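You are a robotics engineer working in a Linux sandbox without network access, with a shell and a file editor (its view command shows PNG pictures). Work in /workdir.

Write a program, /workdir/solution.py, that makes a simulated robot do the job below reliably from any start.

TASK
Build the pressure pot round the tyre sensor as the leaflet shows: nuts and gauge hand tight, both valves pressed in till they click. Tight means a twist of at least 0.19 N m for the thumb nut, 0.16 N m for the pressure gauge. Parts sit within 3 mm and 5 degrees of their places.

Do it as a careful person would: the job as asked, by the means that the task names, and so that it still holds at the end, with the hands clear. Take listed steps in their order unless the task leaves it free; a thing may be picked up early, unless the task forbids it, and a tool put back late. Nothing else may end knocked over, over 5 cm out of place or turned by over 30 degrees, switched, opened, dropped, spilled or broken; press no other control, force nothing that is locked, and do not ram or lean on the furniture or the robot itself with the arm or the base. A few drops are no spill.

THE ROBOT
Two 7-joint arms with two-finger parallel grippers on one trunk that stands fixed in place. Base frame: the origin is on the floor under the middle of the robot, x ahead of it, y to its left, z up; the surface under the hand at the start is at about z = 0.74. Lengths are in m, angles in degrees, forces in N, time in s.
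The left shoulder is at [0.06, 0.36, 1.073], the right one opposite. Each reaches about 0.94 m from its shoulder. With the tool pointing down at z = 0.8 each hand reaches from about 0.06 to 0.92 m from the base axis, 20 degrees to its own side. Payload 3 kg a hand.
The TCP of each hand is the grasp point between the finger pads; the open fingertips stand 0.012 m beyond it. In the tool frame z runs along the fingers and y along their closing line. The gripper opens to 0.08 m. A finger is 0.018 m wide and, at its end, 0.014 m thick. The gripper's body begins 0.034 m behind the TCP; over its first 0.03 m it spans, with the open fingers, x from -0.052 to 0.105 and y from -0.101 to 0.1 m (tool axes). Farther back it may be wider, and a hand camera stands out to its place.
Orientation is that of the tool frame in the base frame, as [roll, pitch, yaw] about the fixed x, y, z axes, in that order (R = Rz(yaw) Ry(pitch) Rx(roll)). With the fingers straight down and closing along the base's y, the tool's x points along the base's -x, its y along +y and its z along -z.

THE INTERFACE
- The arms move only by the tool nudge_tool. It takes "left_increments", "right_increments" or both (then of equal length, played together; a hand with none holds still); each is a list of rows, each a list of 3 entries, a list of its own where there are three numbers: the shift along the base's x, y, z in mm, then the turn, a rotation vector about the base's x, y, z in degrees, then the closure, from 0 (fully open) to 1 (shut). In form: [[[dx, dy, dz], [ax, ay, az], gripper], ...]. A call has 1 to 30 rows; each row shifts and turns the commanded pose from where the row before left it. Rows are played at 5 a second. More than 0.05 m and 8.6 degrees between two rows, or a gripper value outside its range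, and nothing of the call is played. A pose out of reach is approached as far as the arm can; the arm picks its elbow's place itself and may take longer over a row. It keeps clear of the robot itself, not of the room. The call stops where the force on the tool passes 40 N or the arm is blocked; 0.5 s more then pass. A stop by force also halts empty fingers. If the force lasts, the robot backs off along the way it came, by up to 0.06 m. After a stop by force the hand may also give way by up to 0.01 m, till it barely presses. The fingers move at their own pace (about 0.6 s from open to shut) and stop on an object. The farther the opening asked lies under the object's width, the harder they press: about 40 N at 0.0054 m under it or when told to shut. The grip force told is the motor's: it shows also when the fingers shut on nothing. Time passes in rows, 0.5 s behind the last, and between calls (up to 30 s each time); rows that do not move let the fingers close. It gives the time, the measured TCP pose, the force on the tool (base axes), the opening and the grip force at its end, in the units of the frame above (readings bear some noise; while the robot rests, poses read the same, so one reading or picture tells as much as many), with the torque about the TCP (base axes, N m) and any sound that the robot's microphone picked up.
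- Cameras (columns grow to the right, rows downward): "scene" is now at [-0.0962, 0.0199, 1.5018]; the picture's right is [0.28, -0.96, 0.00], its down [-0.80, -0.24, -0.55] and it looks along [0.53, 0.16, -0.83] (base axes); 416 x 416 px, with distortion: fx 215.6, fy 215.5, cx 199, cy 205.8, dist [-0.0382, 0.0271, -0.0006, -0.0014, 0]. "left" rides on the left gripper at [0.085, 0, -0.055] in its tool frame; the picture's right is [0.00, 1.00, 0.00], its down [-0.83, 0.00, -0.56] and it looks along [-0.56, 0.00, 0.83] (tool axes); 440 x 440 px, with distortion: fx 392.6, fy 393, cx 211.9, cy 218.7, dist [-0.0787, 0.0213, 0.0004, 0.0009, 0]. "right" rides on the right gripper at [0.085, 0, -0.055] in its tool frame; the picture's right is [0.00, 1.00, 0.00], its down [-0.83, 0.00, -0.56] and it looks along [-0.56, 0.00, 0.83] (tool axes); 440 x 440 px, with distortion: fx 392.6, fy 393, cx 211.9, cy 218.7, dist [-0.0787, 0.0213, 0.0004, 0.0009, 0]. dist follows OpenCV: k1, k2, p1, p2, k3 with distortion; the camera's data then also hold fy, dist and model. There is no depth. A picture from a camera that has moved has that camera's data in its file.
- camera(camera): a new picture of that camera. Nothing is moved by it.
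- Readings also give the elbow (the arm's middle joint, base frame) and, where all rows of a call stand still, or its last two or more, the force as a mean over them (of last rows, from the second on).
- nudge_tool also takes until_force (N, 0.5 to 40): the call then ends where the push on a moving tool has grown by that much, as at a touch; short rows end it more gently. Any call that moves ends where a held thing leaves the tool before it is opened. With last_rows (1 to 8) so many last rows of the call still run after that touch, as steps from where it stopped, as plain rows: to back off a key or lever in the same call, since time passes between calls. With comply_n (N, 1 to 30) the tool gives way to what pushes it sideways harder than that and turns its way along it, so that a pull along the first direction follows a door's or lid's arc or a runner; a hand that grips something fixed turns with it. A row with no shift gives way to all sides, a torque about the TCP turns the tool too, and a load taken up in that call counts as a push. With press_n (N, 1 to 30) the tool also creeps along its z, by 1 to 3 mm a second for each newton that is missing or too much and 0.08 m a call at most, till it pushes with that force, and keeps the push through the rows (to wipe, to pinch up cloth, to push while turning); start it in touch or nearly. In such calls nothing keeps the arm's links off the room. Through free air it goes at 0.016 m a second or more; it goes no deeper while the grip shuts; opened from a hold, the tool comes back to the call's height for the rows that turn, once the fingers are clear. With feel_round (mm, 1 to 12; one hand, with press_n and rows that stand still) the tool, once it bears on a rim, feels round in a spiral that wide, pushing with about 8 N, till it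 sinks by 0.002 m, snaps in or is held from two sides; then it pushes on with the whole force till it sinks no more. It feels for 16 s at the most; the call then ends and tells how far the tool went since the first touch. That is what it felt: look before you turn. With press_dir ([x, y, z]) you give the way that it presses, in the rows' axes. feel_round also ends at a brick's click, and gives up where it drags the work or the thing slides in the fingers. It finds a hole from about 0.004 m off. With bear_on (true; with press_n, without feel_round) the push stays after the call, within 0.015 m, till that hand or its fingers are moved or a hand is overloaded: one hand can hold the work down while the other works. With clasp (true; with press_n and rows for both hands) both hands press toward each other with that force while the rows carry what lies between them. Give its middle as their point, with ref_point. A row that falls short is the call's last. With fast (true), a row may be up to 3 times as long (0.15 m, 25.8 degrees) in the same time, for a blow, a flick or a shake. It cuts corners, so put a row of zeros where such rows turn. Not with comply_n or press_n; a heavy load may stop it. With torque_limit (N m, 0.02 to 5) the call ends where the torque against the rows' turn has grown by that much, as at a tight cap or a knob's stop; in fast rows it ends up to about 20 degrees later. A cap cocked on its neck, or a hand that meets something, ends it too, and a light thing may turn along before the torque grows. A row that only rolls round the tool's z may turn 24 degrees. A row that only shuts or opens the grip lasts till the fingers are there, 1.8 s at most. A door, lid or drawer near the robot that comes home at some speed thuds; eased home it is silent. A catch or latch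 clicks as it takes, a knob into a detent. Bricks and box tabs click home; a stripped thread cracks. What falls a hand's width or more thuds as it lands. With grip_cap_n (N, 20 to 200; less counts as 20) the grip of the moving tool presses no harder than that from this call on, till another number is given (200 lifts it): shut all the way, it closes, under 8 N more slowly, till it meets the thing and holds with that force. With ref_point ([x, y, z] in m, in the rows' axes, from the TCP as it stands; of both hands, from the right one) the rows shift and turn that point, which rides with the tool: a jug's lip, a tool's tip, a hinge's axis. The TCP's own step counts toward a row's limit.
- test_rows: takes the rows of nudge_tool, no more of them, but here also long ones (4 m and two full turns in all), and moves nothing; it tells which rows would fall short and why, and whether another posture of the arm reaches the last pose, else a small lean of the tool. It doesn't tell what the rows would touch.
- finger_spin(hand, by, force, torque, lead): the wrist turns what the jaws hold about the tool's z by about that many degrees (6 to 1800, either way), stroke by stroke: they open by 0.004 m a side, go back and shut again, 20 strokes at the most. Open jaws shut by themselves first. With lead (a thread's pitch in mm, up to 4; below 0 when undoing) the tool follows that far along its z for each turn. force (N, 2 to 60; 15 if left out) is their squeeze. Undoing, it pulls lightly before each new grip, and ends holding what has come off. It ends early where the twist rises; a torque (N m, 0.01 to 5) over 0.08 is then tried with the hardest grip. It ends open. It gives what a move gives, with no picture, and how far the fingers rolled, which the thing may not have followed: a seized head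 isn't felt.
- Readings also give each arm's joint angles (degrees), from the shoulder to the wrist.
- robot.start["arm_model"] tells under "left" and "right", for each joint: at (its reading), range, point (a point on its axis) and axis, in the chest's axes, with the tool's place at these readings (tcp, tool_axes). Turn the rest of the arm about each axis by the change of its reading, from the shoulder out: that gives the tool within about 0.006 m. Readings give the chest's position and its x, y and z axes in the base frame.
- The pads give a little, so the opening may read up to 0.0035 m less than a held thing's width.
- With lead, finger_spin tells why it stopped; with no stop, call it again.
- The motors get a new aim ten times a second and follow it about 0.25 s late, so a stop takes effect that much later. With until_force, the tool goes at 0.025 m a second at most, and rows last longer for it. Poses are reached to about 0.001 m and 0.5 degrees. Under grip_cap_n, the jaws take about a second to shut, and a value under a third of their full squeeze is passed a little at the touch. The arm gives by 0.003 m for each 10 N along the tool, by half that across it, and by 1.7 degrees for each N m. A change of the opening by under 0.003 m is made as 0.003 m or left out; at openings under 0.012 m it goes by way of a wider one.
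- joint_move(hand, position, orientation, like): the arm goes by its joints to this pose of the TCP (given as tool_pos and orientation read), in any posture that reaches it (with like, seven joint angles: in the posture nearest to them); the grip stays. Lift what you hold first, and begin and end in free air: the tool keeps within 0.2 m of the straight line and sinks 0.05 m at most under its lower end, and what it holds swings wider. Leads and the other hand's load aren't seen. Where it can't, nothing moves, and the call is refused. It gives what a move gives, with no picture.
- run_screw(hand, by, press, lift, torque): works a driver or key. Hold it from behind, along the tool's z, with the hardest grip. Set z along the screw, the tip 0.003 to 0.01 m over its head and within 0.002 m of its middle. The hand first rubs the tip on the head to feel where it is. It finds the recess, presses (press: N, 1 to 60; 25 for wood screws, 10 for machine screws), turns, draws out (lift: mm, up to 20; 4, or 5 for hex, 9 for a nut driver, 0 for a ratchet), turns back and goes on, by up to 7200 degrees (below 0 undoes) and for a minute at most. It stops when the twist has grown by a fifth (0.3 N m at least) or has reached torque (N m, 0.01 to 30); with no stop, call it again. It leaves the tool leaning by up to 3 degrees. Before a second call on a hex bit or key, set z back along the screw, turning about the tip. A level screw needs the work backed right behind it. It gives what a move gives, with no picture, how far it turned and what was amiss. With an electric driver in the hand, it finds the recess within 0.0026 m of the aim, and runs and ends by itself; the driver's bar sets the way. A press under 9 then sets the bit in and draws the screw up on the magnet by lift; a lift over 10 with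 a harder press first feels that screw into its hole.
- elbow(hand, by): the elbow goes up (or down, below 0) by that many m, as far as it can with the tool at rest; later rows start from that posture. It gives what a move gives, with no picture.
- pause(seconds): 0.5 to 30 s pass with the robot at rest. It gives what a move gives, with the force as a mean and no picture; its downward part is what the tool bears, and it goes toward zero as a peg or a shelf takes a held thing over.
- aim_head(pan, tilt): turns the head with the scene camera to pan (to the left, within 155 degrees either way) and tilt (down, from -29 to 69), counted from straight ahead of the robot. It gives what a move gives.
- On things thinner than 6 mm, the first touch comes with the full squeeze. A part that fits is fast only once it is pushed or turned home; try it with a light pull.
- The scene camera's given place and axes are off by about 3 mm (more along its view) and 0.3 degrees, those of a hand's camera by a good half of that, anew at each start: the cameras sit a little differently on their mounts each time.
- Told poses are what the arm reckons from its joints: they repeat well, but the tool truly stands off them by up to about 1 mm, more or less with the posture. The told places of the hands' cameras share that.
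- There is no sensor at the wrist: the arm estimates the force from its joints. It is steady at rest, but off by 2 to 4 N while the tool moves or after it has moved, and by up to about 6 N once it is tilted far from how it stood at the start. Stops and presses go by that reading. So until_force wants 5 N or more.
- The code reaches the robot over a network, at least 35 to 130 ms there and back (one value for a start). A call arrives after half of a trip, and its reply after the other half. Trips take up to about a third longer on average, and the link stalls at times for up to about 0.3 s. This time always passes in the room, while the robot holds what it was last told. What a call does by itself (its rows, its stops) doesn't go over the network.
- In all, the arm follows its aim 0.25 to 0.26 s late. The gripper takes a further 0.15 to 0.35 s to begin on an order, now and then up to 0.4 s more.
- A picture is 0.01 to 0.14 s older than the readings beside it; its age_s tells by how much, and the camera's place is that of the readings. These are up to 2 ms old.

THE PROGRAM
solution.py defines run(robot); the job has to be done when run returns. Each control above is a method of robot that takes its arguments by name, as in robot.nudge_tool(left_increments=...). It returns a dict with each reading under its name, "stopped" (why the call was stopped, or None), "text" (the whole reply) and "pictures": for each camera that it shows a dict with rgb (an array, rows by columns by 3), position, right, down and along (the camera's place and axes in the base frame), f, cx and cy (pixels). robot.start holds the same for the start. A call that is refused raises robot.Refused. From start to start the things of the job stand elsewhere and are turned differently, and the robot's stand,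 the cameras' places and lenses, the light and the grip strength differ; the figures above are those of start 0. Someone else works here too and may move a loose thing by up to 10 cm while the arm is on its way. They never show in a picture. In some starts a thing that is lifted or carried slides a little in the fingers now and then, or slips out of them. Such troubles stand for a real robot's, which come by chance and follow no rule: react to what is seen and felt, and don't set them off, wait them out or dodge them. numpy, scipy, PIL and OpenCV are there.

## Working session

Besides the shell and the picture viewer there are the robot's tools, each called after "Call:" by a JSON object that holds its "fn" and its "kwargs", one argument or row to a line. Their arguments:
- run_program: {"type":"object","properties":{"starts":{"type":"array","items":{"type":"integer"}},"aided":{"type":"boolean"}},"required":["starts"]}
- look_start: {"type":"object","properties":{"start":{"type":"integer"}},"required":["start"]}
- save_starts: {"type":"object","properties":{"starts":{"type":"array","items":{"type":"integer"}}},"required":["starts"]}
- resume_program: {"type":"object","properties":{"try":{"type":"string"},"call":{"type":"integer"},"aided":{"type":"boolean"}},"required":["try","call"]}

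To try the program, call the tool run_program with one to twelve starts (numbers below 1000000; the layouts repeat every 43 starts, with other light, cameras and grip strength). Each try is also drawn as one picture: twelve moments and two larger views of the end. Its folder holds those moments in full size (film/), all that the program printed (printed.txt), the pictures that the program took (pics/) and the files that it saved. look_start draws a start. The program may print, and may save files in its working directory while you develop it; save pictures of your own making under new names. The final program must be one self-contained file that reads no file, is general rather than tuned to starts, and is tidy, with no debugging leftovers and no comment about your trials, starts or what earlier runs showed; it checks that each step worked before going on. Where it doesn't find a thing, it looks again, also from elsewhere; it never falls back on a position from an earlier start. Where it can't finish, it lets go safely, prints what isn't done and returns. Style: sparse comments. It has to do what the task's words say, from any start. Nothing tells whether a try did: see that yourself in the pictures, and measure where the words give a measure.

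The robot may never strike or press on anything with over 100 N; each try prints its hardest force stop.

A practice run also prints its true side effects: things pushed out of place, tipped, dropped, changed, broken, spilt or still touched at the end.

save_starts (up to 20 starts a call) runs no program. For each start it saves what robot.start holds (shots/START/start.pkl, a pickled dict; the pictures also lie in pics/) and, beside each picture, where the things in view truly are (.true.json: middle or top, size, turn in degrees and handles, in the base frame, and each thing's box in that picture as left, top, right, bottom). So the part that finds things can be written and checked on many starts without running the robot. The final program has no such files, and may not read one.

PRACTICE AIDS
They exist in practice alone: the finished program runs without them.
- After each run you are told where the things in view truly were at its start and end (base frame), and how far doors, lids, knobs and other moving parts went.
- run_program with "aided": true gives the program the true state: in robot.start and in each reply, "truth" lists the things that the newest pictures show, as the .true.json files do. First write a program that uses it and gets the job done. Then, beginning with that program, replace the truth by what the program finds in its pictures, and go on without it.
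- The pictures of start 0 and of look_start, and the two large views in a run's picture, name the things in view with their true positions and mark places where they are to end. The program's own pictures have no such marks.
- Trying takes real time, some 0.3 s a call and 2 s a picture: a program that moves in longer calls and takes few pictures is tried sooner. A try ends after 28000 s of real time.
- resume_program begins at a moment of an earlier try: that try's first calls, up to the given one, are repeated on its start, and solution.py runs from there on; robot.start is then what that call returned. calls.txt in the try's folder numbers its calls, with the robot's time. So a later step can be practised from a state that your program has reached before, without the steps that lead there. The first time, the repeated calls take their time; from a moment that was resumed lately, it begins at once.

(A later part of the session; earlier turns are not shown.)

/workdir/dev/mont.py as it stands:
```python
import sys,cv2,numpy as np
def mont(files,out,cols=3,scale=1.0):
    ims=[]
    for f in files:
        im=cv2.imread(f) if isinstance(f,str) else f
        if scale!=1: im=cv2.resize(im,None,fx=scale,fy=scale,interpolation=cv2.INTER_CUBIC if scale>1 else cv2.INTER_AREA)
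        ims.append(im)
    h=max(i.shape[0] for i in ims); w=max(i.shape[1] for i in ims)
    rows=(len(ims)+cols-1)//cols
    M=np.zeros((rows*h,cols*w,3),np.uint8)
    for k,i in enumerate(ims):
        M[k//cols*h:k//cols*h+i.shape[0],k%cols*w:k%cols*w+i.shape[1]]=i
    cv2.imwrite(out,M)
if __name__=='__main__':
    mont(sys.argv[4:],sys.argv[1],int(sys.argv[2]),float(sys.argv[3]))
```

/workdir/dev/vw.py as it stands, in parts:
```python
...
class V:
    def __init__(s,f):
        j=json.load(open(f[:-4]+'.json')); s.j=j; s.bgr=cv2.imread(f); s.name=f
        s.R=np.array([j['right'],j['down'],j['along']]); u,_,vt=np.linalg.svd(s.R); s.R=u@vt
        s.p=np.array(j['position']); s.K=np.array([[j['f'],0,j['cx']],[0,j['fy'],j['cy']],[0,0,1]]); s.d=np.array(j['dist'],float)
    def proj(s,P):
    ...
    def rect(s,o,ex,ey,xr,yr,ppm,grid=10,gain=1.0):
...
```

View /workdir/v/a.png

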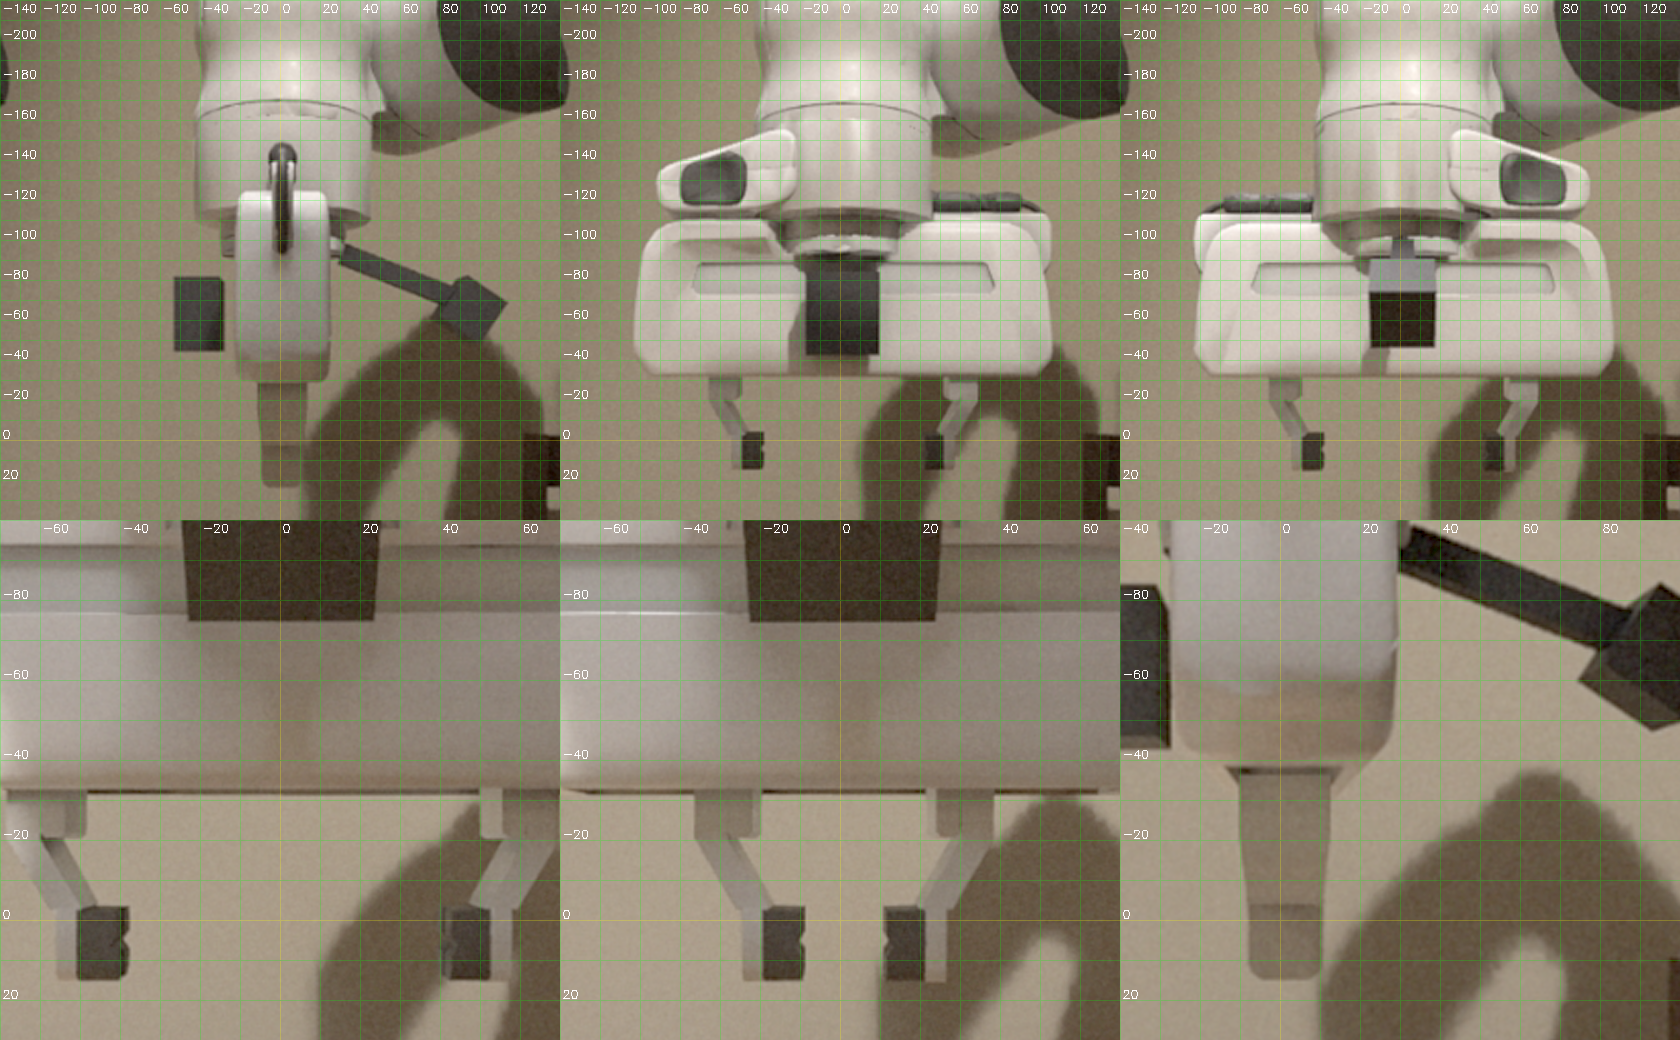

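```bash
cd /workdir; python3 - <<'E'
import sys,glob; sys.path.insert(0,'/workdir/dev')
from vw import *; from mont import mont
D='/workdir/runs/006_start0/pics/'
a=np.radians(3); ex=np.array([-np.sin(a),np.cos(a),0]); ey=np.array([np.cos(a),np.sin(a),0])
o=np.array([0.494,0.126,0.77])
ims=[V(D+'013_right.png').rect(o,ex,ey,(-95,95),(-95,95),4.5,gain=1.3)]
ims+=[V(D+'016_right.png').rect(o-ey*0.026+[0,0,-0.019],ex,[0,0,-1],(-95,95),(-130,60),4.5,gain=1.6)]
mont(ims,'/workdir/v/a.png',2)
ims=[]
def al(f,c,yaw,xr=30,yr=15,ppm=9):
    a=np.radians(yaw); e=np.array([np.cos(a),np.sin(a),0]); n=np.array([np.sin(a),-np.cos(a),0])
    return V(D+f).rect(c,e,n,(-xr,xr),(-yr,yr),ppm,grid=5,gain=1.5)
ims.append(al('022_right.png',[0.394,-0.035,0.76],-116+180))
ims.append(al('026_right.png',[0.47,-0.178,0.761],79))
ims.append(al('031_right.png',[0.366,-0.184,0.766],0))
ims.append(al('038_right.png',[0.477,-0.08,0.762],0))
ims.append(al('044_right.png',[0.599,-0.06,0.787],0))
ims.append(V(D+'036_right.png').rect([0.366,-0.184,0.751],[0,1,0],[0,0,-1],(-30,30),(-25,5),9,grid=5,gain=2.5))
mont(ims,'/workdir/v/b.png',3)
E
```

```text
(no output)
```

View /workdir/v/a.png

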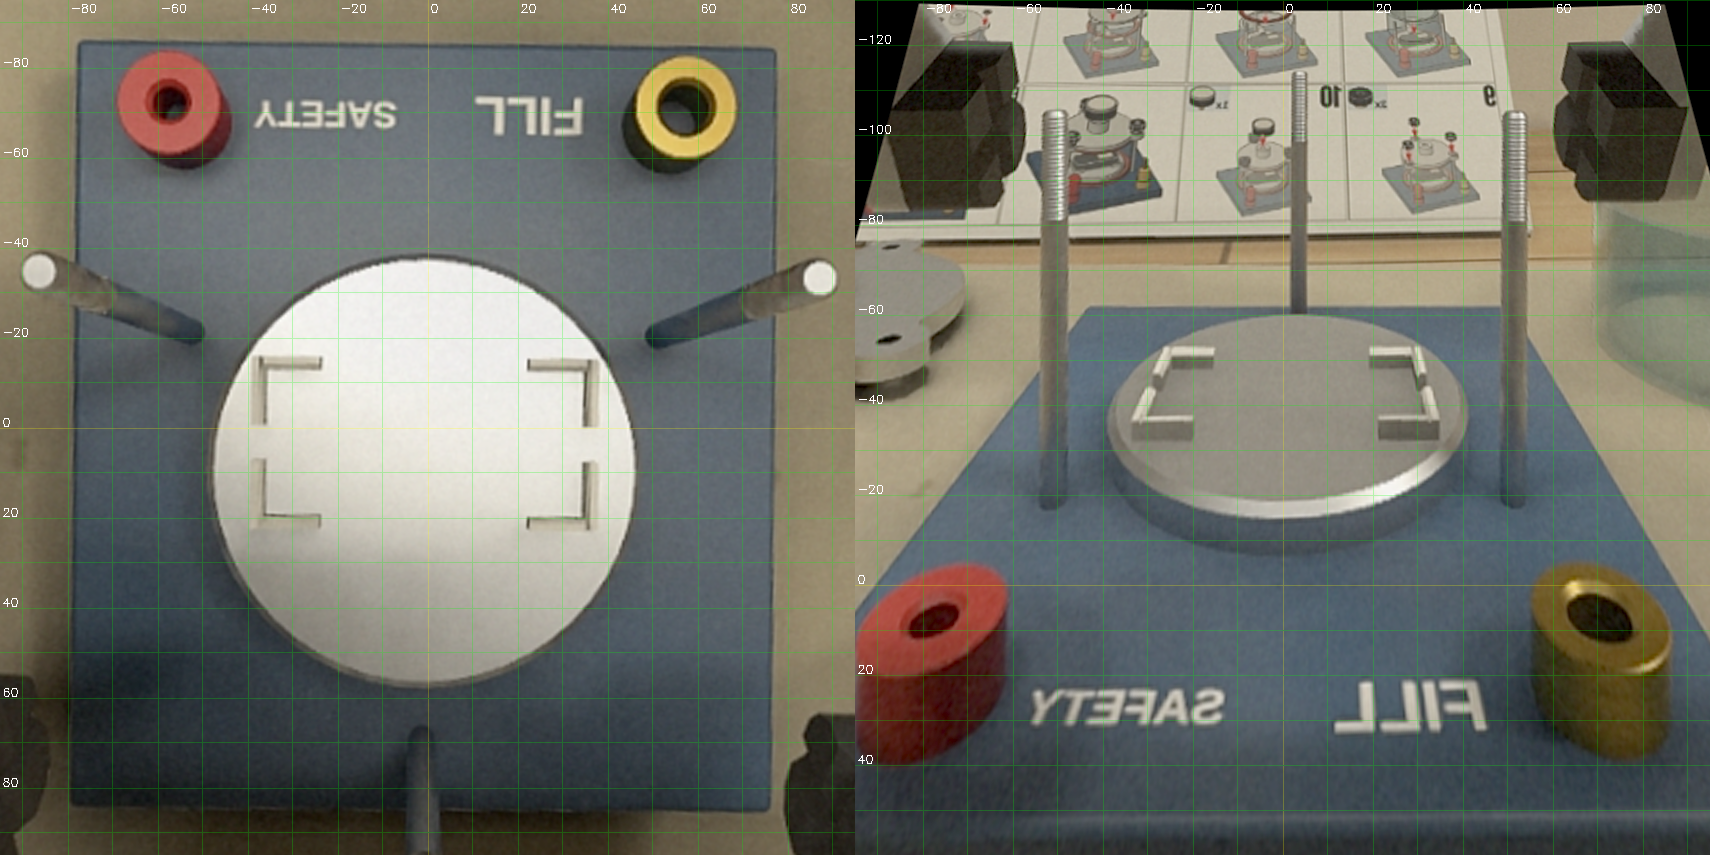

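View /workdir/v/b.png

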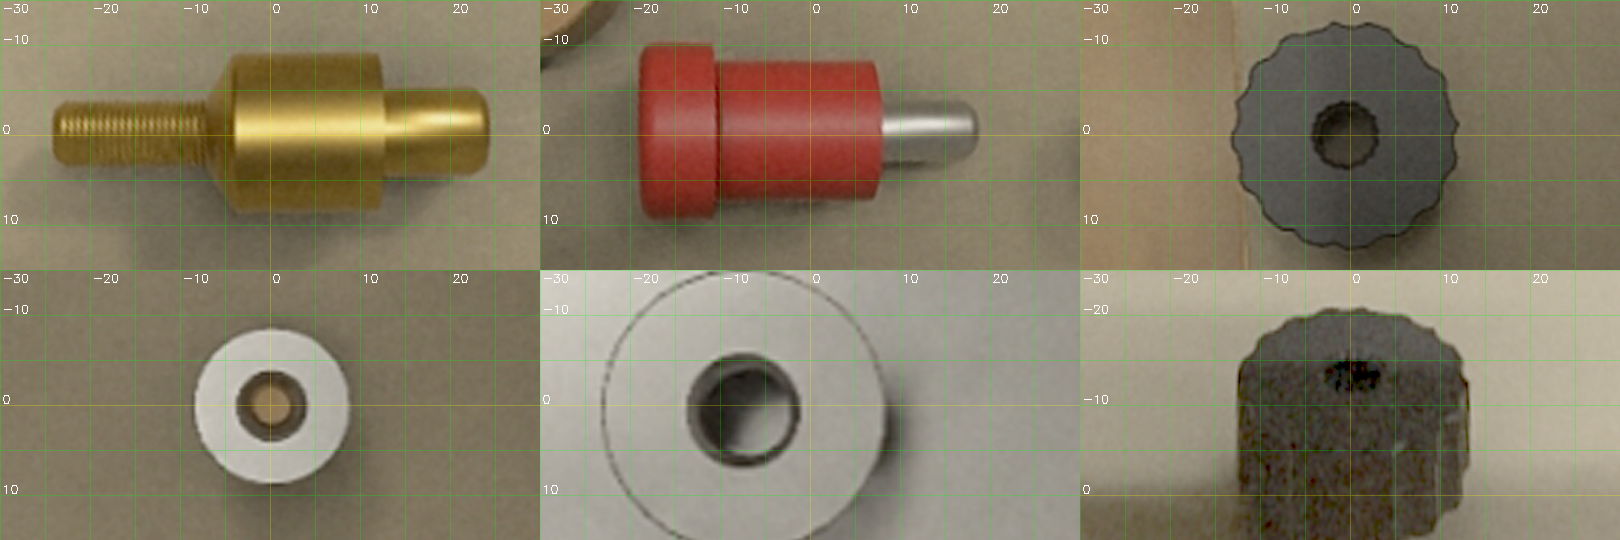

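```bash
cd /workdir; mkdir -p src; cat > src/a_geom.py <<'E'
import cv2
import numpy as np
from scipy import ndimage
from scipy.spatial.transform import Rotation

# Lengths are in mm, angles in degrees, poses are 4 x 4 matrices in the base frame.
X, Y, Z = np.eye(3)
TABLE_Z, BOARD_Z = 740.0, 751.0
DOWN = np.diag([-1.0, 1.0, -1.0])


def unit(v):
    v = np.asarray(v, float)
    return v / (np.linalg.norm(v, axis=-1, keepdims=True) + 1e-12)


def turn(axis, angle=1.0):
    return Rotation.from_rotvec(np.asarray(axis, float) * angle, degrees=True).as_matrix()


def rotvec(R):
    return Rotation.from_matrix(R).as_rotvec(degrees=True)


def pose(p=(0, 0, 0), R=np.eye(3)):
    T = np.eye(4)
    T[:3, :3], T[:3, 3] = R, p
    return T


def flat(x, y, z, yaw=0.0):
    return pose((x, y, z), turn(Z, yaw))


def inv(T):
    return pose(-T[:3, :3].T @ T[:3, 3], T[:3, :3].T)


def apply(T, P):
    return np.asarray(P, float) @ T[:3, :3].T + T[:3, 3]


def shifted(T, d):
    return pose(T[:3, 3] + d, T[:3, :3])


def yaw_of(v):
    return float(np.degrees(np.arctan2(v[1], v[0])))


def heading(yaw):
    return np.array([np.cos(np.radians(yaw)), np.sin(np.radians(yaw)), 0.0])


def wrap(a, period=360.0):
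    return (a + period / 2) % period - period / 2


def angle(a, b):
    return float(np.degrees(np.arccos(np.clip(unit(a) @ unit(b), -1, 1))))


def swing(a, b):
    """The smallest rotation that takes direction a to b."""
    axis = np.cross(unit(a), unit(b))
    if np.linalg.norm(axis) < 1e-9:
        axis = np.cross(a, X if abs(unit(a)[0]) < 0.9 else Y)
    return turn(unit(axis), angle(a, b))


def gap(a, b):
    return float(np.linalg.norm(np.asarray(a)[:2] - np.asarray(b)[:2]))


class Round:
    """A cylinder, bored or not, along the z of its own frame."""

    def __init__(self, r, z0, z1, bore=0.0, at=None, rims="tb", wall=True, holes="tb", glass=False):
        self.r, self.z0, self.z1, self.bore = r, z0, z1, bore
        self.at = np.eye(4) if at is None else at
        self.wall, self.glass = wall, glass
        ends = {"t": z1, "b": z0}
        self.circles = [(r, ends[e]) for e in rims] + [(bore, ends[e]) for e in holes if bore]

    def lines(self, eye, step):
        P, D = [np.zeros((0, 3))], [np.zeros((0, 3))]
        for r, z in self.circles:
            a = np.linspace(0, 2 * np.pi, max(12, int(2 * np.pi * r / step)), endpoint=False)
            P.append(np.c_[r * np.cos(a), r * np.sin(a), np.full(len(a), z)])
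            D.append(np.c_[-np.sin(a), np.cos(a), np.zeros(len(a))])
        far = np.hypot(eye[0], eye[1])
        if self.wall and far > self.r:
            n = max(1, int((self.z1 - self.z0) / step))
            z = self.z0 + (np.arange(n) + 0.5) * (self.z1 - self.z0) / n
            for side in (-1, 1):
                a = np.arctan2(eye[1], eye[0]) + side * np.arccos(self.r / far)
                P.append(np.c_[np.full(n, self.r * np.cos(a)), np.full(n, self.r * np.sin(a)), z])
                D.append(np.tile(Z, (n, 1)))
        return np.vstack(P), np.vstack(D)

    def hides(self, P, eye, margin):
        d = eye - P
        dz = np.where(abs(d[:, 2]) < 1e-6, 1e-6, d[:, 2])
        ta, tb = (self.z0 - margin - P[:, 2]) / dz, (self.z1 + margin - P[:, 2]) / dz
        lo, hi = np.maximum(np.minimum(ta, tb), 0), np.minimum(np.maximum(ta, tb), 1)
        p, d = P[:, :2], d[:, :2]
        near = np.clip(-(p * d).sum(1) / ((d * d).sum(1) + 1e-9), lo, np.maximum(lo, hi))
        r_lo, r_hi, r_near = (np.linalg.norm(p + t[:, None] * d, axis=1) for t in (lo, hi, near))
        return (lo < hi) & (r_near < self.r + margin) & (np.maximum(r_lo, r_hi) > self.bore - margin)

    def distance(self, P):
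        rho = np.hypot(P[..., 0], P[..., 1])
        dr = np.maximum(rho - self.r, self.bore - rho) if self.bore else rho - self.r
        dz = np.maximum(P[..., 2] - self.z1, self.z0 - P[..., 2])
        return np.hypot(np.maximum(dr, 0), np.maximum(dz, 0)) + np.minimum(np.maximum(dr, dz), 0)

    def shell(self, step):
        a = np.linspace(0, 2 * np.pi, max(12, int(2 * np.pi * self.r / step)), endpoint=False)
        zs = np.linspace(self.z0, self.z1, max(2, int((self.z1 - self.z0) / step) + 1))
        return np.vstack([np.c_[self.r * np.cos(a), self.r * np.sin(a), np.full(len(a), z)] for z in zs])


class Block:
    """A box whose upright edges may be rounded."""

    def __init__(self, xs, ys, zs, corner=0.0, at=None, rims="tb", glass=False):
        self.lo, self.hi = np.array([xs, ys, zs], float).T
        self.at = np.eye(4) if at is None else at
        self.corner, self.rims, self.glass = corner, rims, glass

    def outline(self, step):
        c, (x0, y0, _), (x1, y1, _) = self.corner, self.lo, self.hi
        hubs = np.array([[x1 - c, y1 - c, 0], [x0 + c, y1 - c, 0], [x0 + c, y0 + c, 0], [x1 - c, y0 + c, 0]])
        P, D = [], []
        for k in range(4):
            n = int(c * np.pi / 2 / step)
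            for a in 90 * k + (np.arange(n) + 0.5) * 90 / max(n, 1):
                P.append([hubs[k] + c * heading(a)])
                D.append([heading(a + 90)])
            side = hubs[(k + 1) % 4] - hubs[k]
            n = int(np.linalg.norm(side) / step)
            P.append(hubs[k] + c * heading(90 * k + 90) + np.outer((np.arange(n) + 0.5) / max(n, 1), side))
            D.append(np.tile(unit(side), (n, 1)))
        return np.vstack(P), np.vstack(D)

    def lines(self, eye, step):
        if not self.rims:
            return np.zeros((0, 3)), np.zeros((0, 3))
        P, D = self.outline(step)
        ends = {"t": self.hi[2], "b": self.lo[2]}
        return np.vstack([P + ends[e] * Z for e in self.rims]), np.vstack([D] * len(self.rims))

    def hides(self, P, eye, margin):
        if self.corner:
            t = np.linspace(0, 1, 25) ** 2 * np.linalg.norm(self.hi - self.lo)
            return (self.distance(P[:, None] + unit(eye - P)[:, None] * t[:, None]) < margin).any(1)
        d = np.where(abs(eye - P) < 1e-6, 1e-6, eye - P)
        ta, tb = (self.lo - margin - P) / d, (self.hi + margin - P) / d
        return np.maximum(np.minimum(ta, tb).max(1), 0) < np.minimum(np.maximum(ta, tb).min(1), 1)

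    def distance(self, P):
        q = abs(P - (self.lo + self.hi) / 2) - (self.hi - self.lo) / 2
        a, b = q[..., 0] + self.corner, q[..., 1] + self.corner
        dr = np.hypot(np.maximum(a, 0), np.maximum(b, 0)) + np.minimum(np.maximum(a, b), 0) - self.corner
        return np.hypot(np.maximum(dr, 0), np.maximum(q[..., 2], 0)) + np.minimum(np.maximum(dr, q[..., 2]), 0)

    def shell(self, step):
        axes = [np.linspace(a, b, max(2, int(np.ceil((b - a) / step)) + 1)) for a, b in zip(self.lo, self.hi)]
        P = np.stack(np.meshgrid(*axes, indexing="ij"), -1).reshape(-1, 3)
        return P[((P == self.lo) | (P == self.hi)).any(1)]


def hidden(P, eye, bodies, margin):
    """Which points the (shape, pose) pairs hide from the eye."""
    out = np.zeros(len(P), bool)
    for shape, T in bodies:
        for piece in shape:
            if not piece.glass:
                back = inv(T @ piece.at)
                out |= piece.hides(apply(back, P), apply(back, eye), margin)
    return out


def distance(P, bodies):
    out = np.full(np.shape(P)[:-1], 1e4)
    for shape, T in bodies:
        for piece in shape:
            out = np.minimum(out, piece.distance(apply(inv(T @ piece.at), P)))
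    return out


def shell(shape, step):
    return np.vstack([apply(piece.at, piece.shell(step)) for piece in shape])
E
cat > src/c_vision.py <<'E'
class View:
    """A picture with its camera; a hand's view also knows where the tool and the fingers were."""

    def __init__(self, picture, hand=None, tool=None, opening=0.0):
        u, _, vt = np.linalg.svd(np.array([picture["right"], picture["down"], picture["along"]], float).T)
        self.told = pose(1000 * np.array(picture["position"], float), u @ vt)
        self.camera = self.told
        self.focal = np.array([picture["f"], picture.get("fy", picture["f"])], float)
        self.centre = np.array([picture["cx"], picture["cy"]], float)
        self.dist = np.array(picture.get("dist", np.zeros(5)), float)
        self.rgb = np.asarray(picture["rgb"], np.float32)
        self.size = np.array(self.rgb.shape[1::-1])
        self.hand, self.tool, self.opening = hand, tool, opening
        self.covers = [] if tool is None else [(fingers(opening), tool)]
        r, g, b = cv2.split(np.log(cv2.GaussianBlur(self.rgb, (0, 0), 0.7) + 12))
        tones = cv2.merge([(r + g + b) / 3, r - g, b - g])
        self.slopes = [cv2.Scharr(tones, cv2.CV_32F, k, 1 - k) / 32 for k in (1, 0)]
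        self.grain = 1.5 * np.median(abs(self.slopes[0]).reshape(-1, 3), axis=0) + 1e-3

    @property
    def eye(self):
        return self.camera[:3, 3]

    def project(self, P):
        q = (np.asarray(P, float) - self.eye) @ self.camera[:3, :3]
        depth = np.maximum(q[..., 2], 1.0)
        x, y = np.clip(q[..., 0] / depth, -2, 2), np.clip(q[..., 1] / depth, -2, 2)
        k1, k2, p1, p2, k3 = self.dist
        r = x * x + y * y
        k = 1 + r * (k1 + r * (k2 + r * k3))
        return self.centre + self.focal * np.stack(
            [x * k + 2 * p1 * x * y + p2 * (r + 2 * x * x), y * k + p1 * (r + 2 * y * y) + 2 * p2 * x * y], -1)

    def rays(self, uv):
        K = np.array([[self.focal[0], 0, self.centre[0]], [0, self.focal[1], self.centre[1]], [0, 0, 1]])
        xy = cv2.undistortPoints(np.asarray(uv, float).reshape(-1, 1, 2), K, self.dist)[:, 0]
        return unit(np.c_[xy, np.ones(len(xy))] @ self.camera[:3, :3].T)

    def on_level(self, uv, z):
        d = self.rays(uv)
        return self.eye + d * ((z - self.eye[2]) / np.minimum(d[:, 2], -1e-3))[:, None]

    def inside(self, uv, margin=3):
        return ((uv > margin) & (uv < self.size - 1 - margin)).all(-1)

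    def edge_strength(self, uv, normal):
        """Contrast across the given normals at these pixels, against the picture's grain."""
        u, v = (np.ascontiguousarray(uv[..., k], np.float32) for k in (0, 1))
        gx, gy = (cv2.remap(s, u, v, cv2.INTER_CUBIC) for s in self.slopes)
        nx, ny = normal[..., 0, None], normal[..., 1, None]
        across = np.linalg.norm(gx * nx + gy * ny, axis=-1)
        along = np.linalg.norm(gy * nx - gx * ny, axis=-1)
        return np.maximum(across - 0.7 * along, 0)


class Trace:
    """The visible edges of a posed shape in one view, and the picture's edges along their normals."""

    def __init__(self, view, shape, T, reach, covers=(), spacing=3.0):
        step = spacing * np.linalg.norm(T[:3, 3] - view.eye) / view.focal[0]
        P, D = [], []
        for piece in shape:
            at = T @ piece.at
            p, d = piece.lines(apply(inv(at), view.eye), step)
            P.append(apply(at, p))
            D.append(d @ at[:3, :3].T)
        P, D = np.vstack(P), np.vstack(D)
        keep = view.inside(view.project(P))
        P, D = P[keep], D[keep]
        keep = ~(hidden(P, view.eye, [(shape, T)], -0.15) | hidden(P, view.eye, list(covers), -0.15)
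                 | hidden(P, view.eye, view.covers, 0.7))
        P, D = P[keep], D[keep]
        uv = view.project(P)
        jac = np.stack([(view.project(P + 0.1 * e) - uv) / 0.1 for e in (X, Y, Z)], -1)
        tangent = unit(np.einsum("nij,nj->ni", jac, D))
        self.view, self.P, self.uv = view, P, uv
        self.normal = np.c_[-tangent[:, 1], tangent[:, 0]]
        self.pull = np.einsum("ni,nij->nj", self.normal, jac)
        self.offsets = np.arange(-reach, reach + 0.1, 0.5)
        if not len(P):
            self.profile = np.zeros((0, len(self.offsets)))
            return
        at = uv[:, None] + self.normal[:, None] * self.offsets[:, None]
        normal = np.broadcast_to(self.normal[:, None], at.shape)
        self.profile = sum(view.edge_strength(at + k * tangent[:, None], normal) for k in (-1, 0, 1)) / 3

    def peaks(self):
        e = self.profile
        left, mid, right = e[:, :-2], e[:, 1:-1], e[:, 2:]
        top = (mid >= left) & (mid > right)
        place = self.offsets[1:-1] + 0.25 * np.clip((left - right) / np.minimum(left - 2 * mid + right, -1e-9), -1, 1)
        soft = 0.02 + 2 * np.linalg.norm(self.view.grain)
        return place, top * mid ** 2 / (mid ** 2 + soft ** 2)

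    def match(self, shift, width):
        """For each edge point, the likely offset of its edge in the picture and how sure that is."""
        place, weight = self.peaks()
        w = weight * np.exp(-0.5 * ((place - shift[:, None]) / width) ** 2)
        total = w.sum(1)
        return (w * place).sum(1) / (total + 1e-9), total / (total + 0.25)

    def support(self):
        place, weight = self.peaks()
        return (weight * np.exp(-0.5 * (place / 0.8) ** 2)).max(1, initial=0)

    def about(self, centre):
        return np.c_[self.pull, np.radians(np.cross(self.P - centre, self.pull))]


def moved(T, x):
    return pose(T[:3, 3] + x[:3], turn(x[3:]) @ T[:3, :3])


def fit(views, shape, T, spread, widths=(3.0, 1.5, 0.8), covers=(), spacing=3.0):
    """Pull a shape onto the edges in the views. spread: how far each shift and turn may be off."""
    prior = np.diag(1 / np.square(np.asarray(spread, float) + 1e-4))
    start = T
    for width in widths:
        traces = [Trace(v, shape, T, 2.5 * width + 2, covers, spacing) for v in views]
        jac = [t.about(T[:3, 3]) for t in traces]
        off = np.r_[T[:3, 3] - start[:3, 3], rotvec(T[:3, :3] @ start[:3, :3].T)]
        x = np.zeros(6)
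        for _ in range(4):
            H, g = prior.copy(), -prior @ off
            for t, J in zip(traces, jac):
                target, sure = t.match(J @ x, width)
                Jw = J.T * sure / (2 * width) ** 2
                H += Jw @ J
                g += Jw @ target
            x = np.linalg.solve(H, g)
        T = moved(T, x)
    return T, support(views, shape, T, covers, spacing)


def support(views, shape, T, covers=(), spacing=3.0):
    """The share of the shape's visible edges that the views bear out."""
    s = np.concatenate([Trace(v, shape, T, 3, covers, spacing).support() for v in views])
    return float(s.sum() / (len(s) + 3))
E
cat > dev/dims.py <<'E'
import sys,json,glob
for f in ('a_geom','c_vision'): exec(open(f'/workdir/src/{f}.py').read())
def fingers(w):
    return [Block((-9.5,9.5),sorted((s*w/2,s*(w/2+15))),(-6,12.5)) for s in (-1,1)]+[Block((-11,11),sorted((s*(w/2+8),s*(w/2+28))),(-34,-5)) for s in (-1,1)]
MOUNT=pose((85,0,-55),np.array([[0,1,0],[-0.8266,0,-0.5628],[-0.5628,0,0.8266]]).T)
def load(f,opening=80):
    j=json.load(open(f[:-4]+'.json')); j['rgb']=cv2.imread(f)[...,::-1]
    v=View(j); v.tool=v.told@inv(MOUNT); v.covers=[(fingers(opening),v.tool)]; v.name=f; v.hand='left' if 'left' in f else 'right'
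    return v
def draw(v,shape,T,scale=3,covers=(),gain=1.6,pad=12):
    t=Trace(v,shape,T,3,covers); s=t.support()
    im=np.clip(255*(v.rgb[...,::-1]/255)**(1/gain),0,255).astype(np.uint8)
    lo=np.maximum(t.uv.min(0)-pad,0).astype(int); hi=np.minimum(t.uv.max(0)+pad,v.size).astype(int)
    if scale>20: scale=scale/max(hi-lo)
    im=cv2.resize(im[lo[1]:hi[1],lo[0]:hi[0]],None,fx=scale,fy=scale,interpolation=cv2.INTER_CUBIC)
    for p,k in zip(t.uv,s):
        q=((p-lo+0.5)*scale-0.5)*16
        cv2.circle(im,(int(q[0]),int(q[1])),14,(0,255,0) if k>0.4 else (255,0,255),-1,cv2.LINE_AA,4)
    return im
def fitdims(views,make,dims,free,T,spread,cal=True,widths=(4,3,2,1.5,1,0.8,0.6,0.6),vs=(0.3,0.05),mount=None):
    dims=dict(dims); n=len(free); nv=len(views)
    mount=np.zeros(6) if mount is None else mount.copy(); vv=np.zeros((nv,6)); d0=np.array([dims[k] for k in free],float); off=np.zeros(6)
    for width in widths:
        for v,e in zip(views,vv): v.camera=v.told@moved(np.eye(4),mount+e)
        shape=make(**dims); N=12+n+6*nv; Js=[];tr=[]
        for i,v in enumerate(views):
            t=Trace(v,shape,T,2.5*width+2); J=np.zeros((len(t.P),N)); J[:,:6]=t.about(T[:3,3])
            c=-t.about(v.eye); Rc=v.camera[:3,:3]; c=np.c_[c[:,:3]@Rc,c[:,3:]@Rc]
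            J[:,6:12]=c; J[:,12+n+6*i:18+n+6*i]=c
            step=3*np.linalg.norm(T[:3,3]-v.eye)/v.focal[0]
            def pts(sh): return [apply(T@p.at,p.lines(apply(inv(T@p.at),v.eye),step)[0]) for p in sh]
            P0=pts(shape); A=np.vstack(P0)
            from scipy.spatial import cKDTree
            idx=cKDTree(A).query(t.P)[1]
            for k,name in enumerate(free):
                P1=pts(make(**{**dims,name:dims[name]+1e-5}))
                dP=np.vstack([(b-a)/1e-5 if a.shape==b.shape else a*0 for a,b in zip(P0,P1)])[idx]
                J[:,12+k]=(dP*t.pull).sum(1)
            Js.append(J); tr.append(t)
        sp=np.r_[spread,([2]*3+[0.2]*3) if cal else [1e-4]*6,[2]*n,([vs[0]]*3+[vs[1]]*3)*nv]+1e-5
        pr=np.diag(1/sp**2); cur=np.r_[off,mount if cal else np.zeros(6),np.array([dims[k] for k in free])-d0,vv.ravel()]; x=np.zeros(N)
        for _ in range(5):
            H=pr.copy(); g=-pr@cur
            for t,J in zip(tr,Js):
                tg,su=t.match(J@x,width); Jw=J.T*su/(2*width)**2; H+=Jw@J; g+=Jw@tg
            x=np.linalg.solve(H,g)
        T=moved(T,x[:6]); off+=x[:6]; mount+=x[6:12]; vv+=x[12+n:].reshape(-1,6)
        for k,name in enumerate(free): dims[name]+=x[12+k]
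    for v,e in zip(views,vv): v.camera=v.told@moved(np.eye(4),mount+e)
    print({k:round(float(dims[k]),2) for k in free}); print('pose',T[:3,3].round(2),rotvec(T[:3,:3]).round(2),'mount',mount.round(2),'sup',round(support(views,make(**dims),T),3),'viewerr',abs(vv).max(0).round(2))
    return dims,T,mount
E
cat > dev/d1.py <<'E'
exec(open('/workdir/dev/dims.py').read())
from mont import mont
D='/workdir/runs/006_start0/pics/'
def base(ph,dr,dh,dc,sx,sy,sr,sh,rr,rh,rd,px,b1,b2,bx0,bx1,by,bh):
    s=[Block((px-87.5,px+87.5),(-80,80),(0,ph)),Round(dr,ph,dh-dc,rims='tb',wall=False),Round(dr-dc,dh-dc,dh,rims='t',wall=False)]
    s+=[Round(sr,ph,sh,b,flat(sx,y,0),holes='t') for y,b in ((sy,b1),(-sy,b2))]
    s+=[Round(rd,ph,rh,at=pose(rr*heading(a)),rims='t') for a in (0,120,240)]
    for x in (bx0,bx1):
        for y in (-by,by):
            k=1 if x==bx0 else -1; m=-np.sign(y)
            s+=[Block(sorted((x-2*k,x)),sorted((y-2*m,y+13*m)),(dh,bh),rims='t'),Block(sorted((x-2*k,x+13*k)),sorted((y-2*m,y)),(dh,bh),rims='t')]
    return s
dims=dict(ph=12,dr=48,dh=22,dc=2,sx=-80,sy=55,sr=11,sh=26,rr=63,rh=106,rd=3,px=-10,b1=5.5,b2=4,bx0=-22.5,bx1=10,by=34.5,bh=26)
views=[load(D+f'{k:03d}_right.png') for k in (3,6,8,11,13,16,18)]
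T=flat(503.5,125,751,2.6)
dims,T,m=fitdims(views,base,dims,list(dims),T,[5,5,0.5,0.1,0.1,3])
mont([draw(v,base(**dims),T,800) for v in (views[2],views[5])],'/workdir/v/a.png',2)
E
cd dev; time python3 d1.py
```

```text
{'ph': 12.91, 'dr': 47.79, 'dh': 21.06, 'dc': -0.05, 'sx': -78.45, 'sy': 55.39, 'sr': 10.93, 'sh': 26.97, 'rr': 61.44, 'rh': 102.57, 'rd': 2.93, 'px': -9.74, 'b1': 6.08, 'b2': 3.6, 'bx0': -22.55, 'bx1': 10.28, 'by': 35.02, 'bh': 28.56}
pose [504.25 125.56 752.78] [-0.15 -0.04  2.42] mount [-0.93  0.09 -2.   -0.09  0.2   0.07] sup 0.729 viewerr [0.33 0.55 0.79 0.04 0.04 0.05]
real	0m3.798s
user	0m4.655s
sys	0m0.183s
```

View /workdir/v/a.png

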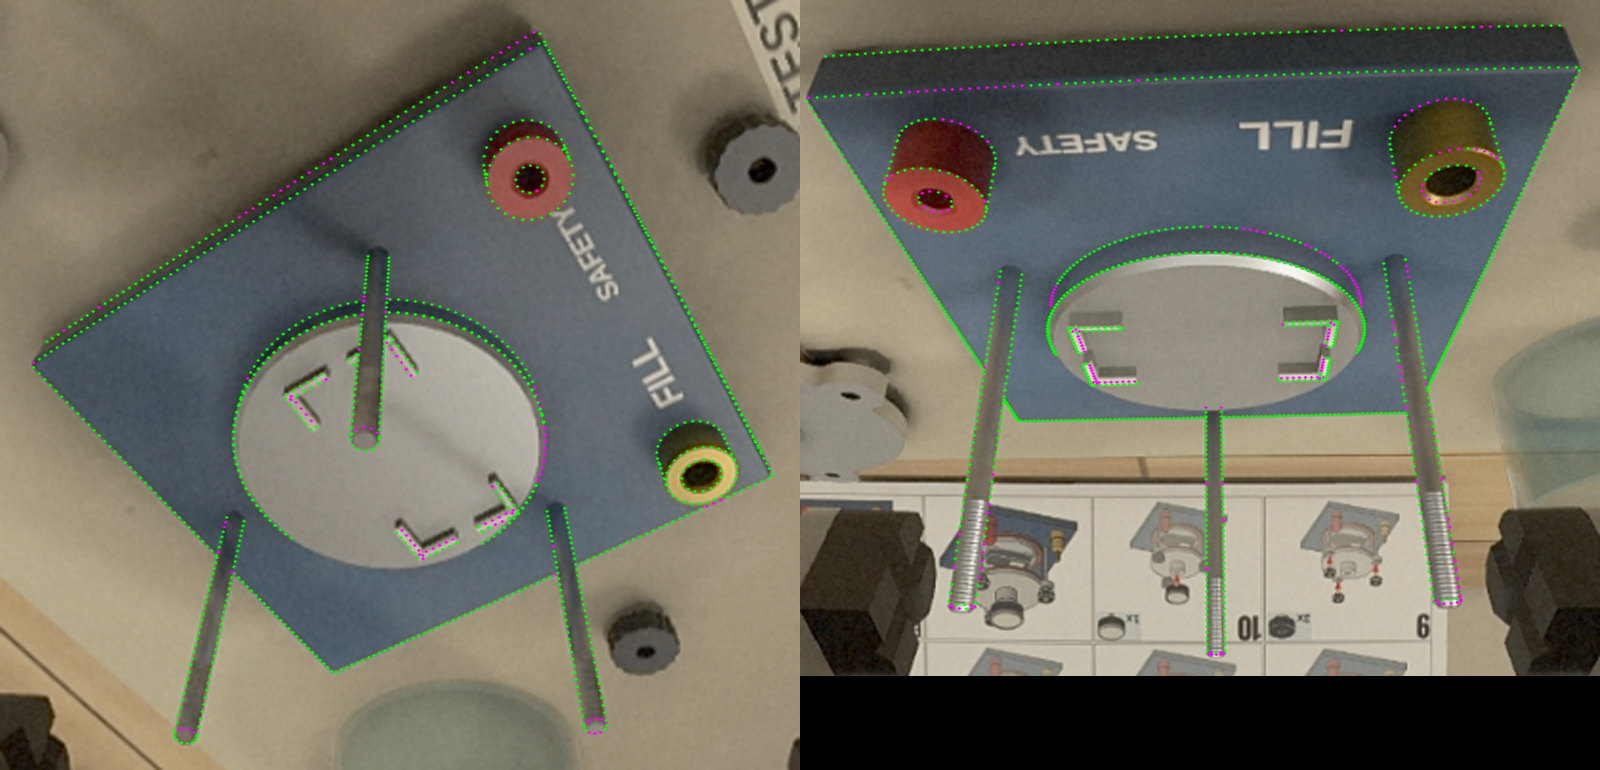

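```bash
cd /workdir/dev; python3 - <<'E'
s=open('d1.py').read()
s=s.replace("dims=dict(ph=12,dr=48,dh=22,dc=2,sx=-80,sy=55,sr=11,sh=26,rr=63,rh=106,rd=3,px=-10,b1=5.5,b2=4,bx0=-22.5,bx1=10,by=34.5,bh=26)","dims=dict(ph=15,dr=48,dh=25,dc=2,sx=-78.5,sy=55.5,sr=11,sh=29,rr=61.5,rh=105.5,rd=3,px=-10,b1=5.5,b2=4,bx0=-22.5,bx1=10,by=35,bh=30)")
s=s.replace("T=flat(503.5,125,751,2.6)","T=flat(504.2,125.6,751,2.4)").replace("T,[5,5,0.5,0.1,0.1,3])","T,[5,5,0.2,0.1,0.1,3],widths=(1.5,1.5,1,1,0.8,0.6,0.6,0.6),mount=np.array([-.9,0,-2,-.09,.2,.07]))")
s=s.replace("fitdims(views,base,dims,list(dims)","fitdims(views,base,dims,[k for k in dims if k!='dc']").replace("(views[2],views[5])","(views[4],views[5])")
open('d1.py','w').write(s)
E
python3 d1.py
cat > d2.py <<'E'
exec(open('/workdir/dev/dims.py').read())
from mont import mont
D='/workdir/runs/006_start0/pics/'
M=np.array([-.9,0,-2,-.09,.2,.07]); ims=[]
def go(name,fs,make,dims,T,spread,fixed=(),cal=False,m=M,show=(1,),**k):
    print(name)
    views=[load(D+f+'.png') for f in fs]
    dims,T,m=fitdims(views,make,dims,[k for k in dims if k not in fixed],T,spread,cal=cal,mount=m,**k)
    for i in show: ims.append(draw(views[i],make(**dims),T,400))
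    return m
def lid(r,h,br,bh,bb,er,rr,hole):
    return [Round(r,0,h),Round(br,h,bh,bb,holes='t')]+[Round(er,0,h,hole,pose(rr*heading(a))) for a in (0,120,240)]
go('lid',['044_right','046_right','049_right'],lid,dict(r=54,h=8,br=15,bh=28,bb=6,er=11,rr=61.5,hole=3.7),flat(591,-60,759,2.4),[5,5,1,.1,.1,3],show=(1,2))
def gauge(r,z0,z1,hr,hh,dial):
    return [Round(r,z0,z1),Round(dial,z1-0.1,z1+0.01,rims='t',wall=False),Round(hr,-5,hh)]
go('gauge',['051_right','053_right','056_right'],gauge,dict(r=25,z0=20,z1=40,hr=13,hh=10,dial=22.5),flat(613,-199,756),[5,5,.5,.1,.1,.01],show=(2,))
def nut(r,h,b): return [Round(r,0,h,b)]
go('nut',['031_right','033_right','036_right'],nut,dict(r=12.6,h=15,b=3.6),flat(366,-184,751),[5,5,.5,.1,.1,.01],show=(1,))
def washer(r,h,b,pr): return [Round(r,0,h,b),Round(pr,-8,0)]
go('washer',['038_right','040_right'],washer,dict(r=9,h=3,b=3.8,pr=6),flat(477,-80,759),[5,5,.5,.1,.1,.01],show=(1,))
def holder(r,h,b): return [Round(r,0,h,b,holes='t')]
go('holder',['026_right','029_right'],holder,dict(r=12,h=15,b=4.5),flat(443,-192,751),[9,9,.5,.1,.1,.01],show=(1,),widths=(9,6,4,3,2,1,.7))
go('holder',['026_right','029_right','051_right','056_right'],holder,dict(r=13,h=15,b=5.5),flat(523,-192,751),[9,9,.5,.1,.1,.01],show=(0,),widths=(9,6,4,3,2,1,.7))
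def seal(r,h,b): return [Round(r,0,h,b)]
m=go('seal',['072_left','075_left','077_left'],seal,dict(r=56.5,h=5,b=48.5),flat(424,453,759),[5,5,.5,.1,.1,.01],cal=True,m=np.zeros(6),fixed=('r',))
def tube(r,h,b): return [Round(r,0,h,b,glass=True)]
import glob
fs=sorted(x[len(D):-4] for x in glob.glob(D+'*left.png'))[1:]
print(fs)
go('tube',fs[-3:],tube,dict(r=54.5,h=55,b=49),flat(572,297,751),[5,5,.5,.1,.1,.01],m=m,show=(1,2))
mont(ims,'/workdir/v/b.png',4)
E
sed -i "s/\['072_left','075_left','077_left'\]/['070_left','072_left','075_left']/" d2.py; python3 d2.py
```

```text
{'ph': 13.03, 'dr': 47.86, 'dh': 23.57, 'sx': -78.46, 'sy': 55.4, 'sr': 10.93, 'sh': 27.1, 'rr': 61.44, 'rh': 102.73, 'rd': 2.93, 'px': -9.73, 'b1': 6.08, 'b2': 3.58, 'bx0': -22.55, 'bx1': 10.31, 'by': 35.03, 'bh': 28.67}
pose [504.17 125.56 751.61] [-0.14 -0.01  2.41] mount [-0.92 -0.21 -1.17 -0.05  0.2   0.08] sup 0.737 viewerr [0.34 0.83 0.86 0.04 0.04 0.04]
lid
{'r': 57.39, 'h': 8.18, 'br': 16.03, 'bh': 28.36, 'bb': 6.31, 'er': 12.21, 'rr': 61.22, 'hole': 3.4}
pose [591.86 -60.5  758.62] [-0.07 -0.08  2.42] mount [-0.9   0.   -2.   -0.09  0.2   0.07] sup 0.61 viewerr [0.22 0.14 0.4  0.01 0.04 0.01]
gauge
{'r': 22.46, 'z0': 17.62, 'z1': 41.16, 'hr': 13.07, 'hh': 9.91, 'dial': 22.46}
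pose [ 612.63 -199.92  755.68] [-0.05  0.13 -0.  ] mount [-0.9   0.   -2.   -0.09  0.2   0.07] sup 0.689 viewerr [0.13 0.14 0.33 0.03 0.01 0.01]
nut
{'r': 12.6, 'h': 14.38, 'b': 3.15}
pose [ 365.58 -184.48  750.75] [-0.02 -0.03 -0.  ] mount [-0.9   0.   -2.   -0.09  0.2   0.07] sup 0.554 viewerr [0.11 0.1  0.12 0.01 0.01 0.  ]
washer
{'r': 8.71, 'h': 3.28, 'b': 3.92, 'pr': 5.55}
pose [477.34 -80.62 758.86] [ 0.  0. -0.] mount [-0.9   0.   -2.   -0.09  0.2   0.07] sup 0.826 viewerr [0.13 0.09 0.01 0.01 0.01 0.  ]
holder
{'r': 11.9, 'h': 12.67, 'b': 3.64}
pose [ 444.25 -191.91  750.85] [-0. -0. -0.] mount [-0.9   0.   -2.   -0.09  0.2   0.07] sup 0.059 viewerr [0.11 0.09 0.   0.01 0.01 0.  ]
holder
{'r': 11.31, 'h': 14.31, 'b': 2.56}
pose [ 523.09 -194.19  750.96] [-0.  0.  0.] mount [-0.9   0.   -2.   -0.09  0.2   0.07] sup 0.086 viewerr [0.16 0.07 0.03 0.01 0.01 0.  ]
seal
{'h': 3.93, 'b': 48.35}
pose [423.46 450.73 759.05] [ 0.02  0.03 -0.  ] mount [ 0.35 -1.15 -1.13 -0.08  0.01 -0.13] sup 0.886 viewerr [0.56 0.14 0.18 0.02 0.05 0.01]
['059_left', '062_left', '064_left', '066_left', '070_left', '072_left', '075_left', '077_left', '080_left', '082_left']
tube
{'r': 54.5, 'h': 53.93, 'b': 48.39}
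pose [571.41 295.29 750.69] [-0.03 -0.09  0.  ] mount [ 0.35 -1.15 -1.13 -0.08  0.01 -0.13] sup 0.407 viewerr [0.53 0.15 0.47 0.03 0.05 0.01]
```

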